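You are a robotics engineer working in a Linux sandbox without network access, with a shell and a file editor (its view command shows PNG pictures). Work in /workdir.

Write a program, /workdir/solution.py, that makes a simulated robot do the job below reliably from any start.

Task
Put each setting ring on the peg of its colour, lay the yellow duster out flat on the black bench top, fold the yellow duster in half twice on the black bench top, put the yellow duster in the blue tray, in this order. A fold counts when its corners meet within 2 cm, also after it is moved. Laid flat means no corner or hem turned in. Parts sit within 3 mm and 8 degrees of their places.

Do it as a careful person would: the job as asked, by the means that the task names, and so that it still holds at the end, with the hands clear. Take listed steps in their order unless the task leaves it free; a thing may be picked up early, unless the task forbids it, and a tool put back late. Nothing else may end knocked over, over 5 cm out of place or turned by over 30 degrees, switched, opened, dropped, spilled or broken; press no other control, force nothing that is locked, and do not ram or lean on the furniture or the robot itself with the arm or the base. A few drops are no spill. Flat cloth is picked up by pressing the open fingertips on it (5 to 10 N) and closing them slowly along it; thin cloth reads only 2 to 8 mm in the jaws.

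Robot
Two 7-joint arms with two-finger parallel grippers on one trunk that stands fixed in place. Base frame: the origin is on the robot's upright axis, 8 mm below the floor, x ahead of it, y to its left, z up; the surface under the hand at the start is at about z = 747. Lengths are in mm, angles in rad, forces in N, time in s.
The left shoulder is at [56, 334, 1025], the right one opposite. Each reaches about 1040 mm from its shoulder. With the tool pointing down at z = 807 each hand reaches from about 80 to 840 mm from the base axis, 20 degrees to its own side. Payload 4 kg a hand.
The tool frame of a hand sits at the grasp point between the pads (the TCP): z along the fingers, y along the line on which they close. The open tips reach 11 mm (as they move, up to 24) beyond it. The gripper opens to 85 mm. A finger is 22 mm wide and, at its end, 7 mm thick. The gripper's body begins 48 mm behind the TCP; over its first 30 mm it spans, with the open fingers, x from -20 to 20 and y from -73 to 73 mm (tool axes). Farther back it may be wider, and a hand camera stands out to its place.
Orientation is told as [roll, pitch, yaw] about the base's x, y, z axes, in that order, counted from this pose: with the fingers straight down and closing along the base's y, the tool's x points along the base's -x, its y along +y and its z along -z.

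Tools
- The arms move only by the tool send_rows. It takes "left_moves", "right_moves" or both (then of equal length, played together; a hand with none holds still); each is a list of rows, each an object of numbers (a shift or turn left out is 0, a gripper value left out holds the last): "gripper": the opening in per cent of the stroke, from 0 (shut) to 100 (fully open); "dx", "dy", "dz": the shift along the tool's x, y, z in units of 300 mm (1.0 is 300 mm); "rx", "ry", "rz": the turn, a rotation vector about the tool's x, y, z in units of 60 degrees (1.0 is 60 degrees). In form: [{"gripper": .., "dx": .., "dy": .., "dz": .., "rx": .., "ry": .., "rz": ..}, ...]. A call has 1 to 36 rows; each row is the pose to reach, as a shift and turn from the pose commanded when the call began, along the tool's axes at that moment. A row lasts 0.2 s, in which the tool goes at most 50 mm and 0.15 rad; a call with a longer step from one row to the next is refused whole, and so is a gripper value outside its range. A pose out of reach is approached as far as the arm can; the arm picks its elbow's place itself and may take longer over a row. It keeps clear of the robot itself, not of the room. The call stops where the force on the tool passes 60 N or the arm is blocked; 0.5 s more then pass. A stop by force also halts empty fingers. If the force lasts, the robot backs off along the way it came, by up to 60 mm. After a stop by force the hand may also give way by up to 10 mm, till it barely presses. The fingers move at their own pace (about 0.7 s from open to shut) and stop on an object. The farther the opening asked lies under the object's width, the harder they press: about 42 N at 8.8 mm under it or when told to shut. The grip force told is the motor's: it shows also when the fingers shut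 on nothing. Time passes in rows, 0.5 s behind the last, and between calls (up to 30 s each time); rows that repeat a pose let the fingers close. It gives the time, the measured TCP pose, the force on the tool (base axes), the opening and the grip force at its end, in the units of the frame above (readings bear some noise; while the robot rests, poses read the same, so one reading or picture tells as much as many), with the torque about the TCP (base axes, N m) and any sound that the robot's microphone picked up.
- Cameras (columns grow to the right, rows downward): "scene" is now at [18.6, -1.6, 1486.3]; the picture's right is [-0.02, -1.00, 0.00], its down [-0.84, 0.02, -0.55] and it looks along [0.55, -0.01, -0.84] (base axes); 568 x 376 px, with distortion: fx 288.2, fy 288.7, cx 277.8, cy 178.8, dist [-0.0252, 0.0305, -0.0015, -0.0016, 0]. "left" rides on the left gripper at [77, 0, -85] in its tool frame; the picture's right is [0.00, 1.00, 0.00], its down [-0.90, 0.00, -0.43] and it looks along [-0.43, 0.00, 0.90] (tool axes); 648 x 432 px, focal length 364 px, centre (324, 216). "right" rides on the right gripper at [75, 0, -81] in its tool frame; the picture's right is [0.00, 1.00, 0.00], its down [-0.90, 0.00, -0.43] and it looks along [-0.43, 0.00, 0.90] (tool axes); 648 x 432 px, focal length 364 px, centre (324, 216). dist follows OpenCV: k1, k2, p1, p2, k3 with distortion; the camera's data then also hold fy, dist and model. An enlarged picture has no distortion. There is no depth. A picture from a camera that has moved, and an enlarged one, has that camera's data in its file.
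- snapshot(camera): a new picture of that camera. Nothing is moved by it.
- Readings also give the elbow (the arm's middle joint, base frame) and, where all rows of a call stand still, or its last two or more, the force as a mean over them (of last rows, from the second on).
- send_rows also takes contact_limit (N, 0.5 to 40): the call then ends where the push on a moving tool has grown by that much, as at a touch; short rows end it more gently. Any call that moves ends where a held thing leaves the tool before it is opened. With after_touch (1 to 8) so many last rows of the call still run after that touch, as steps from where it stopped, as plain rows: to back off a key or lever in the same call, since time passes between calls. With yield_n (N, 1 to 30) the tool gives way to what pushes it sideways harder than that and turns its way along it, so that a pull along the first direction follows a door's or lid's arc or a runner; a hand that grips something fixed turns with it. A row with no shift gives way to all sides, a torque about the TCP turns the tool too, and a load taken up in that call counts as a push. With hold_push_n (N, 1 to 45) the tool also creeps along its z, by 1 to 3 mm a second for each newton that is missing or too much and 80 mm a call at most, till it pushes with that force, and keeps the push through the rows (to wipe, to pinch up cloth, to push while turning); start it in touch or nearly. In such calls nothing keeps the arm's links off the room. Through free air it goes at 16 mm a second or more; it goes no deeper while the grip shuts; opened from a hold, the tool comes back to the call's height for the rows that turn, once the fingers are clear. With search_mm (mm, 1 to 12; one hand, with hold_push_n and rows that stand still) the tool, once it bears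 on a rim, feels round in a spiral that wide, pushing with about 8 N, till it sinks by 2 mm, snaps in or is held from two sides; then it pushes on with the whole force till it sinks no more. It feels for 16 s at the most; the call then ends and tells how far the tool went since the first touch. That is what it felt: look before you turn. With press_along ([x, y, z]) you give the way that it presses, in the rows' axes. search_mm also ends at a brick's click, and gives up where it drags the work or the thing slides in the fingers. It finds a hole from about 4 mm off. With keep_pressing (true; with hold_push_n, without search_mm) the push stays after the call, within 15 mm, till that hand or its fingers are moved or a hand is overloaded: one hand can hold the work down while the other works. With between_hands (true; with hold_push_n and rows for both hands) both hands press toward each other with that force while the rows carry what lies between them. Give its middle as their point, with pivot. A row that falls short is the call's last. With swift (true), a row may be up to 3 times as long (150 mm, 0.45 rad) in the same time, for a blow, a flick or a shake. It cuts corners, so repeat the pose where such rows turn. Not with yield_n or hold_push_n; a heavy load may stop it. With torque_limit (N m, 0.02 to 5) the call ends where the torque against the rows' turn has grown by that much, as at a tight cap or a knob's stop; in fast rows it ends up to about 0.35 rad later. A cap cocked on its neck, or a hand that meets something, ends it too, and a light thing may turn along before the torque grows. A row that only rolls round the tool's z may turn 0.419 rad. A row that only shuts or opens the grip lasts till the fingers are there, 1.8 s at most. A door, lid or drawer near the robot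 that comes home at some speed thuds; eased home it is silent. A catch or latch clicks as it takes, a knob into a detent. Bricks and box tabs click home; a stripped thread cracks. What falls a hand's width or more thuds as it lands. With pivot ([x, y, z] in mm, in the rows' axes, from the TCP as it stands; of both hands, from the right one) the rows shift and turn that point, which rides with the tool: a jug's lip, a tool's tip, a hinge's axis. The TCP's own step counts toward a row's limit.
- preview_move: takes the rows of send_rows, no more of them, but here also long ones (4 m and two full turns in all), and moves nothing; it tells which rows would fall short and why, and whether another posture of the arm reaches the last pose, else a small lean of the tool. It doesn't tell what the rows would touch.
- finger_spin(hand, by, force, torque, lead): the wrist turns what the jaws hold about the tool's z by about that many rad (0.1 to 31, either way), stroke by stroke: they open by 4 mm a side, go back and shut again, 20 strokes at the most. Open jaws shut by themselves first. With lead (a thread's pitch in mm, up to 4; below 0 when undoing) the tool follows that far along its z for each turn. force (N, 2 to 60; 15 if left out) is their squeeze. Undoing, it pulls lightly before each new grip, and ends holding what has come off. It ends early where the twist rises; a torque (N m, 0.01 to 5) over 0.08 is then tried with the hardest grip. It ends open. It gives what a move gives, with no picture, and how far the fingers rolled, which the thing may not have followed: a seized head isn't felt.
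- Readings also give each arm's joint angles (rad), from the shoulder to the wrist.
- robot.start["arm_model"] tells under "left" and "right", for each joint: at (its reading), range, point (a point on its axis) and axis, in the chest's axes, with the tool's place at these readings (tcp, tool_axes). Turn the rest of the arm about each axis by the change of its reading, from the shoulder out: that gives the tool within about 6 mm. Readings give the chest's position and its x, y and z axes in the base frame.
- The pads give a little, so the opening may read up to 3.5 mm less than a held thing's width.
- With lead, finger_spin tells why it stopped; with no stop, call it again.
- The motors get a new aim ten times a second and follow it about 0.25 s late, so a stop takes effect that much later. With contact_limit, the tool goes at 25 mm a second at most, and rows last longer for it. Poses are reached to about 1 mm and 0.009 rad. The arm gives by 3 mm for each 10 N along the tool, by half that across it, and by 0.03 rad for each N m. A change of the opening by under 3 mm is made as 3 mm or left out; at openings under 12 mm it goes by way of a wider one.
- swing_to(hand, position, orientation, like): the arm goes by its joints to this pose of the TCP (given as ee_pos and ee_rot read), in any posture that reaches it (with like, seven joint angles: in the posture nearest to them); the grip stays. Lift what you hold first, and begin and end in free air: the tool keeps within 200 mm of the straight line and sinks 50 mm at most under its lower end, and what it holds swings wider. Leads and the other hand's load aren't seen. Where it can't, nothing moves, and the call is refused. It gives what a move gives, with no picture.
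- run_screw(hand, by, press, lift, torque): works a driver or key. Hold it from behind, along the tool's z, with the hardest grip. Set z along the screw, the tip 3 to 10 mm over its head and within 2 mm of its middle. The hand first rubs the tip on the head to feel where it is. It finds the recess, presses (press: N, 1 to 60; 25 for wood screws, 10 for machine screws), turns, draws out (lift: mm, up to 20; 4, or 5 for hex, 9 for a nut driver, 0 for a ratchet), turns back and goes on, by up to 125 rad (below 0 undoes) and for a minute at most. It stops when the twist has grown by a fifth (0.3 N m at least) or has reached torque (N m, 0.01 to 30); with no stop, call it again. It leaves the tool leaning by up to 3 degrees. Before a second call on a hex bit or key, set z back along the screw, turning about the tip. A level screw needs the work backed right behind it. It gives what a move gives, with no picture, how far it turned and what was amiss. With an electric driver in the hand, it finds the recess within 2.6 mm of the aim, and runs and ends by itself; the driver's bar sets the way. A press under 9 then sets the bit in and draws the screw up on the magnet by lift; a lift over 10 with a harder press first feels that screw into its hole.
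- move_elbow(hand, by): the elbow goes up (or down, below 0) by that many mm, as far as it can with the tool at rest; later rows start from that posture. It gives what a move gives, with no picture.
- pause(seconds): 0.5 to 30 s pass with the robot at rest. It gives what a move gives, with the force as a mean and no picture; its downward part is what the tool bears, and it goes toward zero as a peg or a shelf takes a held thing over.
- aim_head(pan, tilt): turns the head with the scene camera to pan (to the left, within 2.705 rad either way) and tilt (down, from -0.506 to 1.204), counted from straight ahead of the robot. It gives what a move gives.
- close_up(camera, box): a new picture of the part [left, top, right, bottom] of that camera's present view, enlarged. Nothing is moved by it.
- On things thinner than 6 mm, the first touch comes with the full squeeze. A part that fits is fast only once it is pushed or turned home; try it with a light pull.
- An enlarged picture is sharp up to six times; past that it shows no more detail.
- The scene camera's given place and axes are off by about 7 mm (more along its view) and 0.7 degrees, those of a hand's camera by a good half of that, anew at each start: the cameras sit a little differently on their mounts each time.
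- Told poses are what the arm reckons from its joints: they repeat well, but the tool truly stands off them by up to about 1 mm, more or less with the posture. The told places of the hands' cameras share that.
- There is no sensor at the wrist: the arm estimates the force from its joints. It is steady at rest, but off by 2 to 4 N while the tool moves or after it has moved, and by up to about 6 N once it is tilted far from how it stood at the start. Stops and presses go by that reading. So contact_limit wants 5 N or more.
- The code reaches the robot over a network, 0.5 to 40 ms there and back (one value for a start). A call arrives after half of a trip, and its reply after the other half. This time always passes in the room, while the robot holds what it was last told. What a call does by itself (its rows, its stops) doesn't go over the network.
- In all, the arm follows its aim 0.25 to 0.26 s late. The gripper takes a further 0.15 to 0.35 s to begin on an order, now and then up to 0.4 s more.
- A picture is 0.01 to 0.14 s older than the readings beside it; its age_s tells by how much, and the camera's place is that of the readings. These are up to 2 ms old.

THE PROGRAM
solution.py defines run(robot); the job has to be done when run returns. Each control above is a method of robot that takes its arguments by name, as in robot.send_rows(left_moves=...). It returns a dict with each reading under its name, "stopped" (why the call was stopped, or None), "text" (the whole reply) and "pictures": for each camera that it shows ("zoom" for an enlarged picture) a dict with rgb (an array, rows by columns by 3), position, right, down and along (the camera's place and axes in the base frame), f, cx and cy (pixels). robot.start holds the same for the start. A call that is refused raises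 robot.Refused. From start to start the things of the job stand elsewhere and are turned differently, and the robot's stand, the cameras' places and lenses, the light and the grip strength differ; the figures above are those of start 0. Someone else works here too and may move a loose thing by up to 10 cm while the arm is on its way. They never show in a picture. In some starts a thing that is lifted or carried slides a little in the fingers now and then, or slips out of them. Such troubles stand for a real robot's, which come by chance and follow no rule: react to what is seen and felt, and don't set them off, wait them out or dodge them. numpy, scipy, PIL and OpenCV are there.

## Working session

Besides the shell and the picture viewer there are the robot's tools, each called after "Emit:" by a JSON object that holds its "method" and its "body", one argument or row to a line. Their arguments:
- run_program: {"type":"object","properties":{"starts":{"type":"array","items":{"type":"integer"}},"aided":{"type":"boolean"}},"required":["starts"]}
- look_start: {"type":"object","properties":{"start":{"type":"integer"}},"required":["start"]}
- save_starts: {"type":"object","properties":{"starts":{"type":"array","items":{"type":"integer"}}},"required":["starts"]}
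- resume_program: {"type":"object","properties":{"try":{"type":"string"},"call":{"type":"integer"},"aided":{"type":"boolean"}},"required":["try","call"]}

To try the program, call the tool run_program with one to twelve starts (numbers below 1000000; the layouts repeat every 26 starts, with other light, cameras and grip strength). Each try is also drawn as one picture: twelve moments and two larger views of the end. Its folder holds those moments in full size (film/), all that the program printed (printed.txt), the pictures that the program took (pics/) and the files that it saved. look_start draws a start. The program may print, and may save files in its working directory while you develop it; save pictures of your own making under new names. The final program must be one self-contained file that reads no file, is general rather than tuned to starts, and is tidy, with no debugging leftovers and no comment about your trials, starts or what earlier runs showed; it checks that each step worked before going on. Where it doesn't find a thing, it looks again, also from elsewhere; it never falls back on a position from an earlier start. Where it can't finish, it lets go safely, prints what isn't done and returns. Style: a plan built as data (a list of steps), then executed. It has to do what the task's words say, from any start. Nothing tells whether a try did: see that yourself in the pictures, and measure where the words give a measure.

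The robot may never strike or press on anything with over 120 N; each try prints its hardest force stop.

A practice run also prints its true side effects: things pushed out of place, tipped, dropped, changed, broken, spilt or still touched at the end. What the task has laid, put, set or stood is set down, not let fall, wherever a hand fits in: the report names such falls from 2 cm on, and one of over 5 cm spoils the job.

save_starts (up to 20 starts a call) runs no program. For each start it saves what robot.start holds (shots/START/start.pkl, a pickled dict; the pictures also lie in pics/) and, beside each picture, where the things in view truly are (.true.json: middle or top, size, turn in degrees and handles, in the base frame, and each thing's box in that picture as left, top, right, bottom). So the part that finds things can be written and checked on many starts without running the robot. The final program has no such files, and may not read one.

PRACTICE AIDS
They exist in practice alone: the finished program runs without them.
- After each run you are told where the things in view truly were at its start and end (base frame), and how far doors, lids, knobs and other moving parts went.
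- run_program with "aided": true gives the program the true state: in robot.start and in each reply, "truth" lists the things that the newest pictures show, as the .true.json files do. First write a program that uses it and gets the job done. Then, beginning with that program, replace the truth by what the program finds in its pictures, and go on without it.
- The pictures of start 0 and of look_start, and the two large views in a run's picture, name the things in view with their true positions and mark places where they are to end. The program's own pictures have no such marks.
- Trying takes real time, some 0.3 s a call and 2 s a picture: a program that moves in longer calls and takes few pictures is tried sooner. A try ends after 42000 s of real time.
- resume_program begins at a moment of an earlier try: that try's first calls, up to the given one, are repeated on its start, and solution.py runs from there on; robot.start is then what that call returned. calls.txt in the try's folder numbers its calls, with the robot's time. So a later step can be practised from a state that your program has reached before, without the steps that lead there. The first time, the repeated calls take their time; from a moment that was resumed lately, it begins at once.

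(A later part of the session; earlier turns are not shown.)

```bash
cd /workdir && cat src/70_cloth.py
```

```text
# ---------------------------------------------------------------------------------------------
# Seeing the duster
# ---------------------------------------------------------------------------------------------

class Shape:
    """The duster's outline as one picture shows it."""

    def __init__(self, plan, mask):
        self.plan, self.mask, self.area = plan, mask, plan.area(mask)
        cells = max(cv2.findContours(mask.astype(np.uint8), cv2.RETR_EXTERNAL,
                                     cv2.CHAIN_APPROX_NONE)[0], key=len)[:, 0]
        self.outline = plan.grid[cells[:, 1], cells[:, 0]]
        self.hull, self.box = hull_of(self.outline), box_round(self.outline)
        self.middle = self.box.mean(axis=0)
        self.corners = largest_quadrangle(self.hull)
        self.side = np.sqrt(cv2.contourArea(np.float32(self.corners)))

    def outermost(self, way, among=slice(None)):
        points = self.outline[among]
        return points[(points @ way).argmax()]

    def around(self, xy, radius):
        """The share of the way round a point that is cloth, and the way to that cloth."""
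        ways = toward(np.linspace(0, 2 * np.pi, 120, endpoint=False)).T
        cloth = self.plan.sample(self.mask.astype(np.float32), (xy + radius * ways)[None])[0]
        return cloth.mean(), unit(cloth @ ways)

    def bluntness(self, xy):
        """By how many degrees the outline at a point differs from a square corner."""
        return np.mean([abs(360 * self.around(xy, radius)[0] - 90) for radius in (12, 25, 50)])

    def waviness(self, a, b):
        """How far the outline strays from the straight line between two of its points."""
        return max(abs(gap([self.outline], xy)) for xy in np.linspace(a, b, 20))

    def facing(self, way):
        """The corners anticlockwise, beginning with the two whose side faces that way."""
        turns = [np.roll(self.corners, -i, axis=0) for i in range(4)]
        return max(turns, key=lambda c: unit(c[1] - c[0]) @ left_of(toward(way)))

    def frame(self, way):
        """The rectangle that fits the middle parts of the four sides: its middle, the direction
        of its side nearest to the heading `way`, its length that way and its width."""
        corners, ends = self.facing(way), []
        for a, b in zip(corners, np.roll(corners, -1, axis=0)):
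            along, inward = (self.outline - a) @ (b - a) / dist(a, b) ** 2, left_of(unit(b - a))
            depth = (self.outline - a) @ inward
            ends.append([a + share * (b - a) + inward * np.median(depth[(abs(along - share) < 0.17) & (depth < 60)])
                         for share in (0.27, 0.73)])
        (far, left, near, right), runs = np.mean(ends, axis=1), np.diff(ends, axis=1)[:, 0]
        ahead = unit(runs[3] - runs[1] + left_of(runs[2] - runs[0]))
        middle = (far + near) @ ahead / 2 * ahead + (left + right) @ left_of(ahead) / 2 * left_of(ahead)
        return middle, ahead, (far - near) @ ahead, (left - right) @ left_of(ahead)

    def is_rectangle(self, length, width, slack):
        sides = np.linalg.norm(self.corners - np.roll(self.corners, 1, axis=0), axis=1)
        misfit = min(np.abs(sides - wanted * 2).max() for wanted in ([length, width], [width, length]))
        blunt = max(min(dist(c, b) for c in self.corners) for b in self.box)
        wavy = max(map(self.waviness, self.corners, np.roll(self.corners, 1, axis=0)))
        DBG('  rect', sides, 'misfit', misfit, 'blunt', blunt, 'wavy', wavy, 'area', self.area / length / width)
        return misfit < slack and blunt < 1.3 * slack and wavy < 0.8 * slack


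def largest_quadrangle(hull):
    points = cv2.approxPolyDP(np.float32(hull), 0.7, True)[:, 0].astype(float)
    points = np.repeat(points, 1 if len(points) > 3 else 4, axis=0)
    quads = points[np.array(list(itertools.combinations(range(len(points)), 4)))]
    one, other = quads[:, 2] - quads[:, 0], quads[:, 3] - quads[:, 1]
    return quads[(one[:, 0] * other[:, 1] - one[:, 1] * other[:, 0]).argmax()]


def cloth_in(bench, plan):
    """What is yellow, with the duller shades that border on it."""
    yellow, dull = plan.coloured("yellow"), plan.coloured("warm")
    if "stand" in bench.outlines:
        foot = bench.outlines["stand"]
        top = [plan.view.lifted(xy, bench.z + BLOCK_HEIGHT, plan.z) for xy in foot]
        stand = plan.inside(hull_of([*foot, *top]))
        yellow, dull = yellow & ~stand, dull & ~plan.shaped(stand, cv2.MORPH_DILATE, 16)
    yellow = plan.shaped(yellow, cv2.MORPH_OPEN, 4)
    grown = ndimage.binary_dilation(yellow, iterations=int(12 * plan.scale), mask=dull | yellow)
    return ndimage.binary_fill_holes(plan.shaped(grown, cv2.MORPH_CLOSE, 4))


def look_at_duster(bench, middle, half):
    view = bench.eyes.close("scene", middle, bench.z, half + 15)
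    plan = Plan(view, middle, half + 70, bench.z + 2)
    for mask in plan.patches(cloth_in(bench, plan), 6000)[:1]:
        shape = Shape(plan, mask)
        bench.outlines["duster"] = shape.hull
        SHOW(shape)
        return shape
    raise Setback("the yellow duster is out of sight")


def find_duster(bench):
    """Looks at the whole duster with the hands out of the way."""
    bench.rest()
    for pan, tilt in (HEAD_AIM, (0.0, 0.7), (0.6, 0.95), (-0.6, 0.95)):
        bench.aim(pan, tilt)
        plan = Plan(bench.eyes.whole("scene"), (620, 0), 620, bench.z + 2, 0.4)
        for patch in plan.patches(cloth_in(bench, plan), 6000)[:1]:
            middle, half = cv2.minEnclosingCircle(np.float32(plan.grid[patch]))
            return look_at_duster(bench, np.array(middle), half)
    raise Setback("the yellow duster was not found")


# ---------------------------------------------------------------------------------------------
# Handling the duster
# ---------------------------------------------------------------------------------------------

Station = namedtuple("Station", "xy height way lean")


def finger_room(bench, xy):
    """How far a place is from the stand and from the tray's rim."""
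    return min(gap([bench.outlines["stand"]], xy), abs(gap([bench.outlines["tray"]], xy)))


def choose_grips(bench, spots, orders=None, turns=(0.0,)):
    """Shares out the spots (a place and the heading of the ridge to raise there) among the hands.
    Returns the pose in which each hand pinches; None if the arms cannot do it."""
    def choices(hand, xy, ridge):
        for flip, turn, lean in itertools.product((0, np.pi), turns, np.linspace(-0.6, 0.6, 9)):
            yaw = wound(hand, xy, ridge + flip + turn)
            p = tip_pose(xy, bench.z + 11 * abs(np.sin(lean)), yaw, lean * toward(yaw))
            reach = min(ease(hand, p), ease(hand, shifted(p, dz=CLEAR_HEIGHT)), bench.arms.wall_room(p))
            if reach > 0:
                yield comfort(reach) - 150 * abs(lean) - 90 * abs(turn) - 3 * abs(yaw - easy_yaw(hand, xy)), p

    best, grips = -np.inf, None
    if min(finger_room(bench, xy) for xy, _ in spots) < 20:
        return None
    for order in orders or itertools.permutations(HANDS, len(spots)):
        for picks in itertools.product(*(choices(h, *spot) for h, spot in zip(order, spots))):
            merit, poses = sum(m for m, _ in picks), {h: p for h, (_, p) in zip(order, picks)}
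            if merit > best:
                room = min(apart(poses), apart({h: shifted(p, dz=LARGEST_SIDE / 2) for h, p in poses.items()}))
                merit += comfort(room + 15) + 0.05 * min(room - 100, 0)
                if merit > best and room > -8:
                    best, grips = merit, poses
    return grips


def check_unmoved(bench, shape):
    """Makes sure that no cloth shows outside the outline by which the hands were placed."""
    half = np.ptp(shape.outline, axis=0).max() / 2 + 100
    plan = Plan(bench.eyes.close("scene", shape.middle, bench.z, half), shape.middle, half, shape.plan.z, 0.7)
    strayed = plan.coloured("yellow") & ~plan.shaped(plan.inside(shape.outline), cv2.MORPH_DILATE, 20)
    strayed &= ~plan.shaped(plan.inside(bench.outlines["stand"]), cv2.MORPH_DILATE, 60)
    DBG('  strayed', plan.area(strayed))
    if plan.patches(strayed, 400):
        raise Setback("the duster is no longer where it was seen")


def touch_down(bench, shape, grips, span):
    """Presses the fingertips, `span` apart, on the cloth."""
    if grips is None:
        raise Spoilt("the duster lies out of the hands' reach")
    DBG('  grips', *[(h, tip_of(p)[:2], np.degrees(p[3:])) for h, p in grips.items()], apart(grips))
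    arms = bench.arms
    bench.go({h: shifted(p, dz=50) for h, p in grips.items()}, opening=span)
    for hand in grips:
        arms.raise_elbow(hand)
    arms.follow({h: [shifted(p, dz=30), shifted(p, dz=2)] for h, p in grips.items()}, step=5, contact_limit=9)
    check_unmoved(bench, shape)
    if any(arms.position(h)[2] > p[2] + 27 for h, p in grips.items()):
        raise Setback("the fingers met something above the cloth")
    arms.grip(grips, span, span, span, hold_push_n=PRESS)


def stroke(arms, hands, shifts, openings):
    """Slides the pressed fingertips along the cloth while they open or close."""
    moves = {h + "_moves": [arms.row(h, shifted(arms.pose(h), shift), opening)
                            for shift, opening in zip(shifts, openings)] for h in hands}
    arms.call("send_rows", **moves, hold_push_n=PRESS)


def pinch(bench, hands, span, anchor=None):
    """Closes the pressed fingertips along the cloth. With `anchor`, the finger on that side stays
    where it is and the other one does all the moving."""
    arms = bench.arms
    if anchor is None:
        arms.grip(hands, *np.arange(span, 12, -9), 0, 0, 0, hold_push_n=PRESS)
    else:
        widths = np.r_[np.arange(span, 8, -3.3), 8, 8, 8]
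        stroke(arms, hands, np.outer(span - widths, anchor) / 2, (widths - 3.3) * (widths > 8))
    DBG('  pinch', [arms.width(h) for h in hands])
    if min(map(arms.width, hands)) < EMPTY:
        arms.grip(hands, span)
        raise Setback("the fingers did not catch the cloth")


def leaving(at):
    """The stations by which open fingers leave the edge that they have laid down."""
    return [at._replace(xy=at.xy + 45 * np.tan(at.lean) * toward(at.way), height=height)
            for height in (at.height + 45, CLEAR_HEIGHT)]


class Carry:
    """Hands that hold the duster and lead it, as one, along the heading `way`."""

    def __init__(self, bench, grips, way):
        self.bench, self.arms, self.way = bench, bench.arms, way
        tips = {h: tip_of(p)[:2] for h, p in grips.items()}
        self.start = np.mean(list(tips.values()), axis=0)
        self.aside = {h: (xy - self.start) @ left_of(toward(way)) for h, xy in tips.items()}
        self.yaws = {h: p[3] - way for h, p in grips.items()}
        self.splay = self.toe = 0.0

    @property
    def span(self):
        return np.ptp(list(self.aside.values()))

    def widen(self, span):
        self.aside = {h: np.sign(aside) * span / 2 for h, aside in self.aside.items()}

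    def stretch(self, at, most):
        """Moves the hands apart till the cloth between them is taut, and eases it again."""
        if self.span < most:
            self.widen(most)
            self.through(at, step=3, contact_limit=7)
            self.widen(dist(*(tip_of(self.arms.pose(h)) for h in HANDS)) - 12)
            DBG('  span', self.span)

    def poses(self, at):
        """The hands' poses at a station, and how well they suit the arms."""
        ahead, left = toward(at.way), left_of(toward(at.way))
        for splay in np.arange(0, self.splay + 0.01, 0.05):
            found = {h: within_reach(h, at.xy + aside * left, self.bench.z + at.height,
                                     at.way + self.yaws[h] - self.toe * np.sign(aside),
                                     at.lean * ahead + splay * np.sign(aside) * left)
                     for h, aside in self.aside.items()}
            poses = {h: p for h, (_, p) in found.items()}
            if not self.splay or apart(poses) > 15:
                break
        room = min(apart(poses) + 20, *map(self.arms.wall_room, poses.values()))
        return poses, sum(merit for merit, _ in found.values()) + comfort(room)

    def through(self, *stations, step=30, **options):
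        poses = [self.poses(at)[0] for at in stations]
        self.arms.follow({h: [p[h] for p in poses] for h in self.aside}, step=step, slack=45, **options)
        if min(map(self.arms.width, self.aside)) < EMPTY:
            raise Setback("the duster slipped out of the fingers")

    def spread(self, at, span):
        """Sets the pinched ridge down backward, so that the flap beyond it points ahead, then
        smooths the ridge out with the opening fingertips and draws it on to the station."""
        ahead, hands, run = toward(at.way), list(self.aside), span / 2 + 52
        self.through(at._replace(xy=at.xy - (run - 30) * ahead, height=at.height + 38))
        SHOW(self.bench.eyes.close("scene", at.xy - 100 * ahead, self.bench.z, 110 * len(hands) + 20))
        self.through(at._replace(xy=at.xy - run * ahead), step=10)
        stroke(self.arms, hands, np.zeros((3, 2)), [None] * 3)
        SHOW(self.bench.eyes.close("scene", at.xy - 100 * ahead, self.bench.z, 110 * len(hands) + 20))
        gone = np.r_[0, 0, np.arange(0, span / 2, 3), np.linspace(span / 2, run, 8)]
        stroke(self.arms, hands, np.outer(gone, ahead), np.minimum(14 + 2 * gone, span + 4))
        self.bench.put_back = None
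        self.arms.rise(hands, 40)

    def let_go(self, at):
        self.arms.grip(list(self.aside), 34)
        self.bench.put_back = None
        clear = [self.poses(station)[0] for station in leaving(at)]
        self.arms.follow({h: [p[h] for p in clear] for h in self.aside})


def runway(bench, length, lead, lean, middle, way, brush=0.35):
    """The stations by which cloth that hangs `length` long is laid round `middle`, with the hands
    ending `lead` beyond it. The hem is first drawn over the bench's front edge, which combs out
    its corners, or else brushed along the top."""
    end, uphill = middle + lead * toward(way), bench.front[1] @ toward(way)
    if uphill > 0.8:
        outside = (bench.onto_bench(end) + 30 + 60 * lean) / uphill
        opening = (outside, 1.05 * length + 10), (outside, 0.62 * length), (35, 25 + 0.05 * length)
    else:
        opening = ((1 + brush) * length + 10, 1.05 * length + 5), ((0.58 + 0.7 * brush) * length, 0.78 * length), (20, 25)
    return [Station(end - back * toward(way), height, way, lean) for back, height in (*opening, (0, 14))]


def roominess(bench, middles, way, length, width):
    """A score for each of these middles: how clear of other things cloth would lie round it."""
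    fine, coarse = np.linspace(-0.5, 0.5, 25), np.linspace(-0.4, 0.4, 7)
    under = np.vstack([grid_of(fine, (-0.5, 0.5)), grid_of((-0.5, 0.5), fine), grid_of(coarse, coarse)])
    points = middles[:, None] + under * (length, width) @ [toward(way), left_of(toward(way))]
    free = bench.room("duster")(points).min(axis=1)
    return comfort(free - 5) + 10 * np.minimum(free - 5, 0)


def choose_runway(carry, length, width, stations_for, way, turn):
    """Where to lay the hanging cloth: clear of other things, within reach, and as near to the
    middle of the workplace and to the heading `way` as that allows."""
    middles = grid_of(range(320, 700, 8), range(-280, 340, 10))
    options = []
    for off in np.arange(-turn, turn + 0.05, 0.1):
        brushed = roominess(carry.bench, middles - 40 * toward(way + off), way + off, length, width)
        merit = (roominess(carry.bench, middles, way + off, length, width) + 0.1 * brushed
                 - 40 * abs(off) - 0.06 * np.linalg.norm(middles - WORK_PLACE, axis=1))
        options += [(merit[i], way + off, middles[i]) for i in np.argsort(-merit)[np.arange(20) ** 2]]
    best, stations = -np.inf, None
    for merit, way, middle in sorted(options, key=lambda option: -option[0])[:500]:
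        if merit > best:
            trial = stations_for(middle, way)
            merit += carry.poses(trial[0])[1] / 2 + min(carry.poses(at)[1] for at in (trial[-1], *leaving(trial[-1])))
            if merit > best:
                best, stations = merit, trial
    DBG('  runway', stations[-1].xy, np.degrees(stations[-1].way), best)
    return stations


def free_middle(bench):
    """The middle of a part of the workplace that has room for the duster."""
    middles = grid_of(range(380, 560, 20), range(-200, 200, 20))
    merit = roominess(bench, middles, 0, 300, 300) - 0.1 * np.linalg.norm(middles - WORK_PLACE, axis=1)
    return middles[merit.argmax()]


def lay_aside(bench):
    """Lays whatever cloth the hands still hold down on the bench."""
    arms = bench.arms
    held = {h: arms.pose(h) for h in HANDS if arms.holds(h)}
    for hand in set(HANDS) - set(held):
        bench.go({hand: REST[hand]}, opening=34)
    if held:
        *xy, height = np.mean([tip_of(p) for p in held.values()], axis=0) - bench.z * UP
        middle = free_middle(bench)
        way = [(middle - [130, 0], height), (middle + [min(height, 300) / 2, 0], 35)] if height > 75 else [(xy, 35)]
        arms.follow({h: [within_reach(h, tip_of(p)[:2] + to - xy, bench.z + up, p[3], p[4:])[1] for to, up in way]
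                     for h, p in held.items()}, step=25, slack=80)
        arms.grip(list(held), 34)
    bench.put_back = None


def take_up(bench, shape, grips, way, span, anchor=None):
    touch_down(bench, shape, grips, span)
    pinch(bench, list(grips), span, anchor)
    bench.put_back = partial(lay_aside, bench)
    return Carry(bench, {h: bench.arms.pose(h) for h in grips}, way)
```

```bash
cd /workdir && cat src/75_flat.py src/78_fold.py src/80_plan.py src/dev.py
```

```text
# ---------------------------------------------------------------------------------------------
# Laying the duster flat
# ---------------------------------------------------------------------------------------------

PLEATED_HEM = 0.6 * LARGEST_SIDE
WHOLE_HEM = 0.92 * LARGEST_SIDE
HANGING = Station(np.array([520.0, 0.0]), LARGEST_SIDE + 20, 0.0, 0.0)
ANY_TURN = (0.0, 0.4, -0.4, 0.8, -0.8, 1.2, -1.2)


def is_flat(bench, shape, slack):
    clear = gap([shape.hull], np.vstack(bench.others("duster"))) > -6 and gap(bench.others("duster"), shape.hull) > -6
    return clear and shape.side > 0.85 * LARGEST_SIDE and shape.is_rectangle(shape.side, shape.side, slack)


def front_of_heap(shape):
    """The left and right ends of the pleated edge that a heap turns to the robot."""
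    grid, right = shape.plan.grid, shape.outermost(unit([-1, -0.6]))
    spacing = np.linalg.norm(shape.outline - right, axis=1)
    left = shape.outermost(unit([-1, 0.25]), (spacing > min(80, 0.8 * spacing.max())) & (spacing < 180))
    out, across = left_of(unit(left - right)), unit(left - right)
    whole = shape.plan.shaped(shape.mask, cv2.MORPH_CLOSE, 10)
    parts = shape.plan.patches(whole & ((grid - right) @ out > -40), 0)
    edge = grid[np.any([part for part in parts if ((grid[part] - left) @ across).min() < 5], axis=0)]
    return edge[(edge @ (out + across)).argmax()], right


def spots_behind(shape, first, second, back, inset):
    """Where a line that runs `back` mm behind two points of the outline enters and leaves the
    cloth, each moved in by `inset`."""
    along = unit(second - first)
    reach = np.arange(-12, dist(first, second) + 12)
    inward = unit(shape.plan.grid[shape.mask].mean(axis=0) - (first + second) / 2)
    line = first + back * inward + reach[:, None] * along
    on_cloth = line[shape.plan.sample(np.float32(shape.mask), line[None])[0] > 0.5]
    return [(on_cloth[0] + inset * along, heading(along)), (on_cloth[-1] - inset * along, heading(along))]


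def hem_merit(shape, facing):
    """How much the side that faces that way looks like a hem between two free corners: its
    length, less something for blunt ends."""
    a, b = shape.facing(facing)[:2]
    DBG('  hem', np.degrees(facing), dist(a, b), shape.bluntness(a), shape.bluntness(b), shape.waviness(a, b))
    return dist(a, b) - sum(6 * max(shape.bluntness(end) - 14, 0) for end in (a, b))


def fetch(bench, shape):
    """Drags the duster with one hand to where there is room for both."""
    middle, plan = free_middle(bench), shape.plan
    inner = plan.grid[::8, ::8][plan.shaped(shape.mask, cv2.MORPH_ERODE, 50)[::8, ::8]]
    xy = max(inner, key=lambda xy: 10 * min(finger_room(bench, xy), 45) - dist(xy, middle))
    way = heading(middle - shape.middle)
    carry = take_up(bench, shape, choose_grips(bench, [(xy, way + np.pi / 2)], turns=ANY_TURN), way, 44)
    goal = Station(carry.start + middle - shape.middle, 20, way, 0)
    carry.through(Station(carry.start, 90, way, 0), goal._replace(height=90), goal)
    carry.let_go(goal)


def hang_up(bench, shape, grips):
    """Lifts the duster in front of the robot, with the cloth between the hands drawn out."""
    way = heading(left_of(tip_of(grips["right"]) - tip_of(grips["left"])))
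    carry = take_up(bench, shape, grips, way, 38)
    carry.splay = 0.7
    carry.through(Station(carry.start, 70, way, 0), step=20)
    carry.through(Station((carry.start + HANGING.xy) / 2, 280, way / 2, 0), HANGING)
    carry.stretch(HANGING, LARGEST_SIDE - 40)
    SHOW(bench.eyes.close("scene", HANGING.xy, bench.z + 280, 250))
    return carry


def open_out(bench, carry):
    """Draws the hanging duster onto the bench over its front edge, till the two corners that come
    last lie free."""
    stations_for = partial(runway, bench, LARGEST_SIDE, LARGEST_SIDE / 2 - 50, 0)
    stations = choose_runway(carry, LARGEST_SIDE - 40, LARGEST_SIDE - 30, stations_for, heading(bench.front[1]), 0.3)
    trailing = stations[-1].way + np.pi
    for carry.toe, enough in ((0.0, 280), (-0.5, 240), (-0.2, 0)):
        carry.through(HANGING, *stations)
        if hem_merit(look_at_duster(bench, stations[-1].xy + 130 * toward(trailing), 250), trailing) > enough:
            break
    carry.let_go(stations[-1])


def lay_out(bench):
    """Lays the hanging duster down toward the robot, so that the flap beyond the fingers is left
    hanging over the bench's front edge, and then draws that flap back onto the top."""
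    outward = heading(-bench.front[1])
    carry = Carry(bench, {hand: bench.arms.pose(hand) for hand in HANDS}, outward)
    carry.splay = 0.7
    carry.widen(carry.span - 8)

    def to_the_edge(middle, way):
        return runway(bench, LARGEST_SIDE - 50, bench.onto_bench(middle) + 8, -0.3, middle, way)

    stations = choose_runway(carry, LARGEST_SIDE - 8, LARGEST_SIDE - 8, to_the_edge, outward, 0.0)
    carry.through(*stations)
    carry.let_go(stations[-1])
    shape = find_duster(bench)
    right, left = shape.facing(outward + np.pi)[:2]
    ahead = left_of(unit(right - left))
    shifts = grid_of(range(24, 120, 4), range(-40, 41, 4)) @ [ahead, left_of(ahead)]
    middles = (left + right) / 2 - (LARGEST_SIDE / 2 - 4) * ahead + shifts
    merit = roominess(bench, middles, heading(ahead), LARGEST_SIDE - 8, LARGEST_SIDE - 8)
    shift = shifts[(merit - 0.1 * np.linalg.norm(shifts - 80 * ahead, axis=1)).argmax()]
    DBG('  draw', shift)
    touch_down(bench, shape, choose_grips(bench, spots_behind(shape, right, left, 26, 45), turns=ANY_TURN), 0)
    bench.arms.follow({h: [shifted(bench.arms.pose(h), shift)] for h in HANDS}, step=8, hold_push_n=6)


def side_to_hang_by(shape):
    """The way that the side faces which looks most like a whole hem; the near side if in doubt."""
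    return max((np.pi, np.pi / 2, -np.pi / 2),
               key=lambda way: min(hem_merit(shape, way), WHOLE_HEM) - 10 * np.cos(way))


def lay_flat(bench):
    """Opens the duster out and lays it out by turns, till it lies flat."""
    openings = 0
    for attempt in range(10):
        shape = find_duster(bench)
        if is_flat(bench, shape, 14 if attempt < 5 else 20):
            bench.duster_side = shape.side
            return
        if openings:
            ends = shape.facing(np.pi)[:2]
            ready = hem_merit(shape, np.pi) > PLEATED_HEM or openings > 1
        elif shape.side > 0.7 * LARGEST_SIDE:
            way = side_to_hang_by(shape)
            ends, ready = shape.facing(way)[:2], way != np.pi
        else:
            ends, ready = front_of_heap(shape), False
        spots = spots_behind(shape, *ends, 40, 11)
        grips = ready and choose_grips(bench, spots, [HANDS], turns=ANY_TURN)
        if grips:
            hang_up(bench, shape, grips)
            lay_out(bench)
            openings = 0
        elif grips := choose_grips(bench, spots, turns=ANY_TURN):
            open_out(bench, hang_up(bench, shape, grips))
            openings += 1
        else:
            fetch(bench, shape)
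    raise Setback("the duster does not lie flat yet")


# ---------------------------------------------------------------------------------------------
# Folding the duster and putting it away
# ---------------------------------------------------------------------------------------------

def fold(bench, shape, way, laid_way, inset, span, lean):
    """Folds the cloth in half: lifts it by its middle line, across the heading `way`, and lays
    it down behind that line, which then faces about the heading `laid_way`."""
    corners = shape.facing(way)
    left, right = (corners[1] + corners[2]) / 2, (corners[3] + corners[0]) / 2
    across = unit(left - right)
    ahead, length = -left_of(across), dist(corners[:2].mean(axis=0), corners[2:].mean(axis=0)) / 2
    spots = [(xy - 2.5 * ahead, heading(across)) for xy in (left - inset * across, right + inset * across)]
    carry = take_up(bench, shape, choose_grips(bench, spots), heading(ahead), span)
    stations = choose_runway(carry, length, dist(left, right),
                             partial(runway, bench, length, length / 2 - 22, lean), laid_way, 0.6)
    carry.through(Station(carry.start, 60, carry.way, 0), Station(carry.start, length + 10, carry.way, 0),
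                  *stations)
    carry.let_go(stations[-1])
    bench.crease = stations[-1].way


def fold_once(bench):
    side, shape = bench.duster_side, find_duster(bench)
    if not is_flat(bench, shape, 22):
        raise Spoilt("the duster no longer lies flat")
    fold(bench, shape, -np.pi / 2, -np.pi / 2, 50, 40, 0.17)
    if not find_duster(bench).is_rectangle(side, side / 2, 26):
        raise Spoilt("the first fold is not even")


def fold_again(bench):
    side, shape = bench.duster_side, find_duster(bench)
    if not shape.is_rectangle(side, side / 2, 28):
        raise Spoilt("the first fold has come apart")
    fold(bench, shape, bench.crease + np.pi / 2, heading(bench.front[1]), side / 4 - 59, 63, 0.5)
    if not find_duster(bench).is_rectangle(side / 2, side / 2, 26):
        raise Spoilt("the second fold is not even")


def take_all_layers(bench, hand):
    """Pinches the folded duster at the side where both halves show their first crease."""
    for span, inside, aside in ((50, 18, 20), (58, 19, 12), (64, 24, 20), (54, 14, 4)):
        shape = find_duster(bench)
        right, left = shape.facing(bench.crease - np.pi / 2)[:2]
        ahead = left_of(unit(right - left))
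        xy = (left + right) / 2 - inside * ahead - aside * left_of(ahead)
        grips = choose_grips(bench, [(xy, heading(left - right))], [[hand]])
        grips = grips and {hand: tip_pose(xy, bench.z + 3, grips[hand][3], grips[hand][4:] + 0.15 * ahead)}
        carry = take_up(bench, shape, grips, heading(ahead), span, anchor=-ahead)
        if bench.arms.width(hand) > FOUR_LAYERS:
            return carry, shape
        at = Station(carry.start + 8 * ahead, 12, carry.way, 0)
        carry.through(at)
        carry.let_go(at)
    raise Setback("the fingers did not catch all four layers")


def way_into_tray(carry, shape):
    """The stations by which the folded duster is slid to the tray and drawn over its rim."""
    tray = carry.bench.outlines["tray"]
    middle = tray.mean(axis=0)
    ahead = unit(max(tray - np.roll(tray, 1, axis=0),
                     key=lambda edge: unit(edge) @ (toward(carry.way) + unit(middle - carry.start))))
    way, off_middle = carry.way + wrap(heading(ahead) - carry.way), carry.start - shape.middle
    end = middle + 10 * ahead + np.linalg.norm(off_middle) * toward(heading(off_middle) + way - carry.way)
    rim = end + ((tray - end) @ ahead).min() * ahead
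    slide = rim - min(60, (rim - carry.start) @ ahead - 10) * ahead - carry.start
    swerve = wrap(heading(slide) - way) * min(np.linalg.norm(slide) / 300, 0.8)
    return [Station(carry.start + 0.1 * slide, 10, carry.way, 0),
            Station(carry.start + 0.5 * slide, 10, way + swerve, 0),
            Station(carry.start + slide, 12, way + swerve / 2, 0),
            Station(rim - 25 * ahead, 48, way + swerve / 3, 0),
            Station(rim + 25 * ahead, 60, way + swerve / 5, 0),
            Station(end - 35 * ahead, 60, way, 0), Station(end, 35, way, 0), Station(end, 15, way, 0)]


def lies_in_tray(bench, shape):
    return max(gap([bench.outlines["tray"]], xy) for xy in shape.hull) < 0


def put_in_tray(bench):
    find_tray(bench)
    side, shape = bench.duster_side / 2, find_duster(bench)
    if shape.is_rectangle(side, side, 30) and not lies_in_tray(bench, shape):
        carry, shape = take_all_layers(bench, nearer_hand(bench.outlines["tray"].mean(axis=0)))
        stations = way_into_tray(carry, shape)
        carry.through(*stations, step=20)
        carry.let_go(stations[-1])
        bench.crease = stations[-1].way + np.pi / 2
        shape = find_duster(bench)
    if not shape.is_rectangle(side, side, 30):
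        raise Spoilt("the folds have come apart")
    DBG('  in tray', max(gap([bench.outlines["tray"]], xy) for xy in shape.hull))
    if not lies_in_tray(bench, shape):
        raise Setback("the duster does not lie within the tray")


# ---------------------------------------------------------------------------------------------
# The plan
# ---------------------------------------------------------------------------------------------

Step = namedtuple("Step", "aim action tries rests_on", defaults=(3, None))

LAY_FLAT = Step("lay the duster out flat", lay_flat, 4)
STEPS = [
    Step("move the hands out of the way", get_ready),
    Step("measure the bench's height", feel_bench),
    Step("find the pegs", find_stand),
    Step("find the duster", find_duster),
    Step("find the tray", find_tray),
    Step("find the rings", find_rings),
    *(Step(f"put the {colour} ring on its peg", partial(put_ring, colour=colour), 7) for colour in COLOURS),
    Step("fit the head's camera to the hand's", calibrate_head),
    LAY_FLAT,
    Step("fold the duster in half", fold_once, 5, LAY_FLAT),
    Step("fold the duster in half again", fold_again, 5, LAY_FLAT),
    Step("put the duster in the tray", put_in_tray, 5, LAY_FLAT),
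    Step("see that the rings are still on their pegs", check_rings),
]


def let_go_safely(bench):
    """Sets down what the hands hold, opens them a little and takes them out of the way."""
    arms = bench.arms
    for _ in range(3):
        if bench.put_back:
            with contextlib.suppress(Setback):
                bench.put_back()
    bench.put_back = None
    for hand in filter(arms.holds, HANDS):
        with contextlib.suppress(Setback):
            arms.rise([hand], bench.level(5) - arms.position(hand)[2], step=5, contact_limit=8)
        arms.grip([hand], arms.width(hand) + 25)
    with contextlib.suppress(Setback):
        bench.rest()


def execute(bench, steps):
    """Takes the steps in order; repeats one that fails, after the one it rests on if need be."""
    at, failures = 0, Counter()
    while at < len(steps):
        step = steps[at]
        try:
            DBG('STEP', step.aim, bench)
            step.action(bench)
            at += 1
        except (Setback, ValueError, IndexError, cv2.error) as trouble:
            DBG('SETBACK', trouble)
            print(f"Could not {step.aim} this time: {trouble}")
            let_go_safely(bench)
            failures[step.aim] += 1
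            if isinstance(trouble, Spoilt) and step.rests_on:
                at = steps.index(step.rests_on)
            if failures[step.aim] >= step.tries:
                print("Not done: " + "; ".join(step.aim for step in steps[at:]))
                return
    print("All steps are done.")


def run(robot):
    execute(Bench(robot), STEPS)

# ---- development harness (not part of the final program) ----
import time, pickle
A=np.array; rad=np.radians; DEV=None
np.set_printoptions(precision=1,suppress=True,linewidth=200)
class Dev:
    def __init__(s,robot,verbose=True):
        s._r=robot; s.Refused=robot.Refused; s.n=0; s.start=robot.start; s.T={}; s.v=verbose; s.log=open('log.txt','w'); s.cam=None; s.t0=time.time()
        if 'left_ee_pos' not in s.start: s.start=s.pause(seconds=0.5)
        s.note(s.start); globals()['DEV']=s; s.shapes=[]
    def note(s,o):
        for x in o.get('truth',[]): s.T[x['name']]=x
    def say(s,*a):
        print(*a,file=s.log,flush=True)
        if s.v: print(*a)
    def __getattr__(s,name):
        def f(**k):
            t=time.time()
            try: o=getattr(s._r,name)(**k)
            except s._r.Refused as e:
                s.say('>> REFUSED',name,e); raise
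            s.n+=1; s.note(o)
            if 'left_ee_pos' in o:
                ex=[l for l in o['text'].split('\n') if not l.startswith(('t:','left_','right_','chest','head pan','left joints','right joints'))]
                nr=len(k.get('left_moves',k.get('right_moves',[])))
                s.say('>>',s.n,name[:5],nr,f"{time.time()-t:.0f}s t{o['t']}",*[f"| {h[0]} {o[h+'_ee_pos']} y{np.degrees(o[h+'_ee_rot'][2]):.0f} F{o.get(h+'_mean force',o[h+'_contact_force'])} w{o[h+'_width']} e{o[h+'_elbow'][1]:.0f} j{o[h+'_joint angles'][6]:.1f}" for h in HANDS if h+'_moves' in k or k.get('hand')==h or name=='pause'],*[e[:160] for e in ex])
            else: print('>>',s.n,name,k if name!='preview_move' else '',file=s.log,flush=True)
            return o
        return f
    def see(s,P=None,r=220,name='',cam='scene'):
        if P is None or s.cam is None or cam!='scene':
            o=s.snapshot(camera=cam); c=o['pictures'][cam]
            if cam=='scene': s.cam=c
        else: c=s.cam
        if P is not None:
            d=A(P,float)-c['position']; z=d@c['along']; u=c['cx']+c['f']*(d@c['right'])/z; v=c['cy']+c['f']*(d@c['down'])/z
            H,W=c['rgb'].shape[:2]; h=min(r*c['f']/z,H/2); w=min(h*1.5,W/2); u=np.clip(u,w,W-w); v=np.clip(v,h,H-h)
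            o=s.close_up(camera=cam,box=[int(u-w),int(v-h),int(u+w),int(v+h)]); c=o['pictures']['zoom']
        cv2.imwrite(f'v{s.n:03d}_{name}.png',c['rgb'][:,:,::-1]); s.tell(name); return c
    def tell(s,name=''):
        d=s.T.get('yellow duster')
        if d: s.say('   duster',name,A(d['own_corners']).astype(int).tolist(),'open',d['lies_open'],'top',d['top_z'],{k:v for k,v in d.items() if k not in('name','centre','corners','own_corners','lies_open','top_z')} or '')
    @property
    def C(s): return A(s.T['yellow duster']['own_corners'])[:,:2]
    @property
    def z(s): return s.T['black bench top']['top'][2]
PARK={'left':pose((330,400),1030,np.pi),'right':pose((330,-400),1030,np.pi)}
def home(a):
    for h in HANDS:
        a.call('swing_to',hand=h,position=list(PARK[h][:3]),orientation=[0,0,float(np.pi)],like=[-0.25,0.15,0,1.9,0,1.1,0])
def park(a): a.follow({h:[PARK[h]] for h in HANDS})
def DBG(*a):
    if a[0]=='STEP':
        if a[1].startswith(('lay','fold','put the duster')): save_state(DEV,a[2])
        a=a[:2]
    if a[0]=='SETBACK':
        print('#',DEV.n,end=' ')
        if not isinstance(a[1],Setback): import traceback; print(traceback.format_exc()[-600:])
    np.set_printoptions(precision=1,suppress=True,linewidth=200,legacy='1.25')
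    f=lambda x: round(float(x),2) if isinstance(x,(float,np.floating)) else tuple(map(f,x)) if isinstance(x,tuple) else x
    t=' '.join(str(f(x)) for x in a).replace('array(','').replace('])',']')
    print(f'#{DEV.n}',t,file=DEV.log,flush=True)
def spread(r):
    C=A(r.T['yellow duster']['own_corners']); return [int(dist(C[i],C[j])) for i,j in ((0,1),(1,2),(2,3),(3,0),(0,2),(1,3))]
def SHOW(x):
    r=DEV
    if isinstance(x,View): cv2.imwrite(f'w{r.n:03d}.png',np.uint8(np.clip(x.rgb,0,255))[:,:,::-1]); return
    v=x.plan.view; im=np.uint8(np.clip(v.rgb,0,255))[:,:,::-1].copy(); z=x.plan.z
    for u in v.pixels(x.outline[::4],z): cv2.circle(im,tuple(np.round(u).astype(int)),0,(255,0,255),1)
    for u in v.pixels(x.corners,z): cv2.circle(im,tuple(np.round(u).astype(int)),6,(0,255,0),1)
    d=r.T.get('yellow duster')
    if d:
        for i,c in enumerate(d['own_corners']):
            u=v.pixels(c[:2],c[2]).astype(int); cv2.circle(im,tuple(u),2,(0,0,255),-1); cv2.putText(im,str(i),tuple(u+6),0,0.5,(255,255,255),1)
        cv2.putText(im,f"{d['lies_open']} {spread(r)}",(65,im.shape[0]-8),0,0.7,(255,255,255),1); DBG('TRUE',d['lies_open'],spread(r),A(d['own_corners']).astype(int).tolist())
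    cv2.imwrite(f'v{r.n:03d}.png',im)
    r.shapes.append(dict(n=r.n,rgb=np.uint8(np.clip(v.rgb,0,255)),place=v.place,axes=v.axes,lens=v.lens,z=z,outline=x.outline,truth=d)); pickle.dump(r.shapes,open('shapes.pkl','wb'))

KEEP=('z','front','outlines','pegs','ring_hand','head','duster_side','crease','edges','radii','seated')
def save_state(r,b):
    import base64
    d={k:getattr(b,k) for k in KEEP if hasattr(b,k)}; d['pegs']={c:tuple(p) for c,p in b.pegs.items()}; d['errors']=b.eyes.errors
    open(f'state{r.n:03d}.txt','w').write(base64.b64encode(pickle.dumps(d)).decode())
def load_state(r,text):
    import base64
    d=pickle.loads(base64.b64decode(text)); r.start=dict(r.start,pictures={}); b=Bench(r)
    for c,e in d.pop('errors').items(): b.eyes.errors[c][:]=e
    d['pegs']={c:Round(*p) for c,p in d['pegs'].items()}; b.__dict__.update(d)
    for c in ('scene',*HANDS): b.eyes.whole(c)
    return b
def layers(r,way):
    C=A(r.T['yellow duster']['own_corners']); D=C-C.mean(0); return np.round(np.c_[D[:,:2]@toward(way),D[:,:2]@left_of(toward(way)),D[:,2]]).astype(int).tolist()
def snap(b,cam,name=''):
    v=b.eyes.whole(cam); cv2.imwrite(f'w{DEV.n:03d}{name}.png',np.uint8(np.clip(v.rgb,0,255))[:,:,::-1])
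def side_cam(b,hand,xy,frm,d=200):
    # a low sideways look with a hand camera from heading frm
    seat,sight=b.eyes.seat(hand); p=pose(xy,b.z,wound(hand,xy,frm+np.pi),0.75*toward(frm)); p[:3]-=axes_of(p)@(seat+d*sight); p[2]=max(p[2],b.level(25)); b.go({hand:p},opening=85); b.eyes.whole(hand)
def zoom(b,cam,xy,half,h=10): SHOW(b.eyes.close(cam,xy,b.z+h,half))
def variant():
    import os
    for k in range(100):
        try: os.close(os.open(f'/tmp/variant_{k}',os.O_CREAT|os.O_EXCL)); return k
        except FileExistsError: pass
```

```bash
cd /workdir && cat tools/full.sh tools/exp.sh tools/res.sh tools/ed.py tools/log.sh; cat tools/folds.py; ls runs 2>/dev/null | tail -5; ls -d */ ; tail -50 solution.py
```

```text
#!/bin/bash
/workdir/tools/exp.sh <<'X'
def run(robot):
    r=Dev(robot,False); b=Bench(r); execute(b,STEPS)
    if r.T: print(spread(r))
X
#!/bin/bash
# solution.py = library + harness + experiment (stdin, or the last one with "again")
cd /workdir; [ "$1" = again ] || cat > tmp/exp.py
rm -f /tmp/variant_*; cat src/[0-8]*.py src/dev.py tmp/exp.py > solution.py; python3 tools/lint.py
#!/bin/bash
# res.sh RUN statefile-number  < experiment body (gets r, b)
cd /workdir; { echo "STATE='$(cat runs/$1/state$2.txt)'"; echo "def run(robot):"; echo "    r=Dev(robot,False); b=bench=load_state(r,STATE); arms=b.arms"; sed 's/^/    /'; } | tools/exp.sh
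def sub(p,a,b):
    p='/workdir/src/'+p; s=open(p).read(); assert a in s,(p,a); open(p,'w').write(s.replace(a,b))
def cut(p,a,b,new):
    p='/workdir/src/'+p; s=open(p).read(); i=s.index(a); j=s.index(b,i) if b else len(s); open(p,'w').write(s[:i]+new+s[j:])
#!/bin/bash
# debug lines of a run from a pattern on
sed -n "/${2:-STEP lay_flat}/,\$p" /workdir/runs/$1/log.txt | grep '^#' | cut -c1-${3:-230}
# per-stage corner report + montage of the looks after each fold
import sys,re,glob,cv2,numpy as np
from mont import mont
ims=[];lb=[]
for run in sys.argv[1:]:
    step=None; rows=[]
    for l in open(f'/workdir/runs/{run}/log.txt'):
        if ' STEP ' in l: step=l.split('STEP ')[1].strip(); rows.append([step,None,None,''])
        if ' pinch ' in l and rows: rows[-1][3]=l.split('pinch')[1].strip()
        m=re.match(r'#(\d+) TRUE (\S+) (\[.*?\]) (.*)',l)
        if m and rows: rows[-1][1:3]=int(m[1]),np.array(eval(m[4]))
    out=run
    for step,n,C,w in rows:
        if n is None or not step.startswith(('lay','fold','put the d')): continue
        d=[int(round(np.linalg.norm((C[i]-C[j])[:2]))) for i,j in ((0,1),(1,2),(2,3),(3,0),(0,2),(1,3))]
        tag={'lay':'L','put':'T'}.get(step[:3],'F2' if 'again' in step else 'F1')
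        out+=f" | {tag}#{n} {'' if tag=='L' else 'w'+w.replace(' ','')} {[x for x in d if x<200] if tag!='L' else d[:4]} z{(C[:,2]-C[:,2].min()).tolist()}".replace(', ',',')
        ims.append(cv2.resize(cv2.imread(f'/workdir/runs/{run}/v{n:03d}.png')[:,70:-70],None,fx=0.62,fy=0.62,interpolation=cv2.INTER_AREA)); lb.append(f"{run.split('start')[1]}:{n}")
    print(out)
mont(ims,4 if len(ims)<=8 else 6 if len(ims)%4 else 8 if len(ims)>20 else 4,'/workdir/tmp/a.png',1,lb)
050_start39
050_start41
051_start33
052_start33
053_start33
__pycache__/
pics/
runs/
shots/
src/
start0/
tmp/
tools/
    if d:
        for i,c in enumerate(d['own_corners']):
            u=v.pixels(c[:2],c[2]).astype(int); cv2.circle(im,tuple(u),2,(0,0,255),-1); cv2.putText(im,str(i),tuple(u+6),0,0.5,(255,255,255),1)
        cv2.putText(im,f"{d['lies_open']} {spread(r)}",(65,im.shape[0]-8),0,0.7,(255,255,255),1); DBG('TRUE',d['lies_open'],spread(r),A(d['own_corners']).astype(int).tolist())
    cv2.imwrite(f'v{r.n:03d}.png',im)
    r.shapes.append(dict(n=r.n,rgb=np.uint8(np.clip(v.rgb,0,255)),place=v.place,axes=v.axes,lens=v.lens,z=z,outline=x.outline,truth=d)); pickle.dump(r.shapes,open('shapes.pkl','wb'))

KEEP=('z','front','outlines','pegs','ring_hand','head','duster_side','crease','edges','radii','seated')
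def save_state(r,b):
    import base64
    d={k:getattr(b,k) for k in KEEP if hasattr(b,k)}; d['pegs']={c:tuple(p) for c,p in b.pegs.items()}; d['errors']=b.eyes.errors
    open(f'state{r.n:03d}.txt','w').write(base64.b64encode(pickle.dumps(d)).decode())
def load_state(r,text):
    import base64
    d=pickle.loads(base64.b64decode(text)); r.start=dict(r.start,pictures={}); b=Bench(r)
    for c,e in d.pop('errors').items(): b.eyes.errors[c][:]=e
    d['pegs']={c:Round(*p) for c,p in d['pegs'].items()}; b.__dict__.update(d)
    for c in ('scene',*HANDS): b.eyes.whole(c)
    return b
def layers(r,way):
    C=A(r.T['yellow duster']['own_corners']); D=C-C.mean(0); return np.round(np.c_[D[:,:2]@toward(way),D[:,:2]@left_of(toward(way)),D[:,2]]).astype(int).tolist()
def snap(b,cam,name=''):
    v=b.eyes.whole(cam); cv2.imwrite(f'w{DEV.n:03d}{name}.png',np.uint8(np.clip(v.rgb,0,255))[:,:,::-1])
def side_cam(b,hand,xy,frm,d=200):
    # a low sideways look with a hand camera from heading frm
    seat,sight=b.eyes.seat(hand); p=pose(xy,b.z,wound(hand,xy,frm+np.pi),0.75*toward(frm)); p[:3]-=axes_of(p)@(seat+d*sight); p[2]=max(p[2],b.level(25)); b.go({hand:p},opening=85); b.eyes.whole(hand)
def zoom(b,cam,xy,half,h=10): SHOW(b.eyes.close(cam,xy,b.z+h,half))
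def variant():
    import os
    for k in range(100):
        try: os.close(os.open(f'/tmp/variant_{k}',os.O_CREAT|os.O_EXCL)); return k
        except FileExistsError: pass
STATE='gASVrAcAAAAAAAB9lCiMAXqUjBZudW1weS5fY29yZS5tdWx0aWFycmF5lIwGc2NhbGFylJOUjAVudW1weZSMBWR0eXBllJOUjAJmOJSJiIeUUpQoSwOMATyUTk5OSv////9K/////0sAdJRiQwg0MzMzMzGHQJSGlFKUjAVmcm9udJRoAowMX3JlY29uc3RydWN0lJOUaAWMB25kYXJyYXmUk5RLAIWUQwFilIeUUpQoSwFLAoWUaAqJQxAAAAAAAMBsQAAAAAAAAAAAlHSUYmgSaBRLAIWUaBaHlFKUKEsBSwKFlGgKiUMQH+UEslz+7z8h78/s1HmUv5R0lGKGlIwIb3V0bGluZXOUfZQojAVzdGFuZJRoEmgUSwCFlGgWh5RSlChLAUsESwKGlGgKiUNAAAAA4IahhUAAAABgtgt3QAAAAADSqYNAAAAA4Jf9d0AAAABgahOCQAAAAACjiGVAAAAAYB8LhEAAAADA36RjQJR0lGKMBmR1c3RlcpRoEmgUSwCFlGgWh5RSlChLAUsaSwKGlGgKiUKgAQAAAAAAgE1PdEAAAAAAZRFhwAAAAMCm34JAAAAAAGWRYMAAAADApl+DQAAAAABlcWDAAAAAwKaHg0AAAAAAZVFgwAAAAMCmn4NAAAAAAMriX8AAAADApqeDQAAAAADKYl/AAAAAwKang0AAAAAAyqJdwAAAAMCmX4NAAAAAAGy6R0AAAADApleDQAAAAABsukhAAAAAwKZHg0AAAAAAbDpJQAAAAIBN/3lAAAAAAGw6SUAAAACATf9xQAAAAABsOkhAAAAAgE0PcUAAAAAAbLpHQAAAAIBNj3BAAAAAAGw6R0AAAACATV9wQAAAAABsukZAAAAAgE0vcEAAAAAAbDpFQAAAAIBND3BAAAAAAGy6Q0AAAAAAm/5vQAAAAABsukJAAAAAAJv+b0AAAAAAyuJTwAAAAIBND3BAAAAAAMpiW8AAAACATR9wQAAAAADK4l7AAAAAgE0vcEAAAAAAyuJfwAAAAIBNP3BAAAAAAGVRYMAAAACATV9wQAAAAABl0WDAAAAAgE1vcEAAAAAAZfFgwAAAAIBNj3BAAAAAAGURYcCUdJRijAR0cmF5lGgSaBRLAIWUaBaHlFKUKEsBSwRLAoaUaAqJQ0AAAADgc3SAQAAAAKDmqYLAAAAAIAgbiEAAAADg5xGFwAAAACDHgopAAAAAQEzYesAAAADgMtyCQAAAAMBJCHbAlHSUYnWMBHBlZ3OUfZQojAV3aGl0ZZRoEmgUSwCFlGgWh5RSlChLAUsChZRoColDEK9lERzUOoNAUHtAv3BsZ0CUdJRiaARoCkMII1sjLHlSMUCUhpRSlEc/8AAAAAAAAIeUjARibHVllGgSaBRLAIWUaBaHlFKUKEsBSwKFlGgKiUMQe4tr3CeYg0BQqIoAP39tQJR0lGJoBGgKQwg9eaf/ZBczQJSGlFKURz/wAAAAAAAAh5SMBWdyZWVulGgSaBRLAIWUaBaHlFKUKEsBSwKFlGgKiUMQTyITttD+g0Awxe6wixZyQJR0lGJoBGgKQwhJrQCbCRA0QJSGlFKURz/wAAAAAAAAh5SMA3JlZJRoEmgUSwCFlGgWh5RSlChLAUsChZRoColDEB+lpXnOboRA3J0Hp567dUCUdJRiaARoCkMIHVaS5FpgN0CUhpRSlEc/8AAAAAAAAIeUdYwJcmluZ19oYW5klIwEbGVmdJSMBGhlYWSURwAAAAAAAAAARz/uZmZmZmZmhpSMC2R1c3Rlcl9zaWRllGgEaApDCFwNhGoQRnZAlIaUUpSMBmNyZWFzZZRoBGgKQwgYLURU+yH5v5SGlFKUjAVlZGdlc5RdlChoImgSaBRLAIWUaBaHlFKUKEsBSwKFlGgKiUMQiy0RXorpbUAXcq0vgw59QJR0lGJoEmgUSwCFlGgWh5RSlChLAUsChZRoColDECHvz+zUeZS/H+UEslz+77+UdJRihpRoEmgUSwCFlGgWh5RSlChLAUsChZRoColDEPiGw2/F92pAiejzCtxGhsCUdJRiaBJoFEsAhZRoFoeUUpQoSwFLAoWUaAqJQxAh78/s1HmUPx/lBLJc/u8/lHSUYoaUZYwFcmFkaWmUfZQoaFJoBGgKQwjVVkpaeq8vQJSGlFKUaEdoBGgKQwgINTTXe74tQJSGlFKUaDxoBGgKQwhjKf8t+aApQJSGlFK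UaF1oBGgKQwhtgQsV6tgyQJSGlFKUdYwGc2VhdGVklI+UKGhdaEdoUmg8kIwGZXJyb3JzlH2UKIwFc2NlbmWUaBJoFEsAhZRoFoeUUpQoSwFLBoWUaAqJQzC/7BXXp3EYQLJxxQpumtu//4enT5/jIECZ7aHBmiZtPwTTB8dQAHM/zuClX5oAar+UdJRiaGloEmgUSwCFlGgWh5RSlChLAUsGhZRoColDMC/IEqHi8/o/s7UNmeLN4L/2US+crmECQBieiaJoC1G/pM7NPdQNeD9bpU9gdReFv5R0lGKMBXJpZ2h0lGgSaBRLAIWUaBaHlFKUKEsBSwaFlGgKiUMwAAAAAAAAAAAAAAAAAAAAAAAAAAAAAAAAAAAAAAAAAAAAAAAAAAAAAAAAAAAAAAAAlHSUYnV1Lg=='
def run(robot):
    r=Dev(robot,False); b=bench=load_state(r,STATE); arms=b.arms
    V=variant(); span,rate=[(63,9),(63,3.3),(52,9)][V%3]; print('variant',V,span,rate)
    def pics():
        for h in HANDS: zoom(b,h,tip_of(arms.pose(h))[:2]+[0,15 if h=='left' else -15],45,tip_of(arms.pose(h))[2]-b.z+8)
    W=lambda: [arms.width(h) for h in HANDS]+[arms.state[h+'_finger_force'] for h in HANDS]
    shape=find_duster(b); corners=shape.facing(b.crease+np.pi/2)
    left,right=(corners[1]+corners[2])/2,(corners[3]+corners[0])/2; across=unit(left-right); ahead=-left_of(across); inset=b.duster_side/4-59; length=b.duster_side/2
    grips=choose_grips(b,[(xy-2.5*ahead,heading(across)) for xy in (left-inset*across,right+inset*across)])
    touch_down(b,shape,grips,span); arms.grip(HANDS,*np.arange(span,12,-rate),0,0,0,hold_push_n=PRESS); print(W())
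    arms.rise(HANDS,3); arms.grip(HANDS,0,0); print(W()); pics()
    carry=Carry(b,{h:arms.pose(h) for h in grips},heading(ahead))
    st=choose_runway(carry,length,dist(left,right),partial(runway,b,length,length/2-22,0.5),heading(b.front[1]),0.6)
    def go(name,*s):
        carry.through(*s); zoom(b,'scene',s[-1].xy,150,s[-1].height/2); print(name,W()[:2],layers(r,s[-1].way))
    go('up',Station(carry.start,60,carry.way,0),Station(carry.start,length+10,carry.way,0)); pics()
    go('out',*st[:2]); go('laid',*st[2:]); carry.let_go(st[-1]); find_duster(b); print(layers(r,st[-1].way),spread(r))
```

```bash
cd /workdir && ls runs | tr '\n' ' ' | tail -c 1500; echo; ls runs/051_start33 runs/049* | head -60; ls tmp | head -80
```

```text
002_start0 003_start0 004_start0 005_start0 006_start3 007_start3 008_start3 009_start3 010_start3 011_start3 012_start3 013_start3 014_start3 015_start3 016_start3 017_start3 018_start3 019_start3 020_start3 021_start3 022_start3 023_start3 024_start3 025_start3 026_start3 027_start0 027_start1 027_start2 027_start4 027_start5 027_start6 027_start7 027_start8 028_start0 028_start1 029_start0 029_start1 030_start3 031_start3 032_start3 033_start3 034_start3 035_start3 036_start3 037_start0 037_start1 037_start2 037_start4 038_start0 038_start1 038_start2 038_start4 039_start0 039_start4 039_start5 039_start7 040_start0 040_start13 040_start15 040_start4 040_start5 040_start8 041_start13 041_start15 041_start26 041_start27 041_start31 041_start35 041_start4 041_start8 042_start31 043_start31 044_start26 045_start26 046_start26 047_start26 048_start26 049_start26 050_start27 050_start28 050_start29 050_start32 050_start33 050_start34 050_start39 050_start41 051_start33 052_start33 053_start33 
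runs/049_start26:
calls.txt
film
film.png
log.txt
pics
printed.txt
shapes.pkl
solution.py
v005.png
v024.png
w011.png
w013.png
w015.png
w017.png
w019.png

runs/051_start33:
calls.txt
film
film.png
log.txt
pics
printed.txt
shapes.pkl
solution.py
v005.png
v019.png
v038.png
v056.png
v070.png
w012.png
w013.png
w025.png
w026.png
w028.png
w029.png
w031.png
w032.png
w046.png
w047.png
w049.png
w050.png
w062.png
w063.png
w077.png
w078.png
a.png
b.png
b083.png
body.py
e1.py
e2.py
e3.py
exp.py
f2.py
h_027_start0.png
h_027_start1.png
h_027_start2.png
h_027_start4.png
h_027_start5.png
h_027_start6.png
h_027_start7.png
h_027_start8.png
heapspots.py
keel.py
src_041
src_050
t1.py
t2.py
t3.py
t4.py
t5.py
t6.py
t7.py
t8.py
t9.py
```

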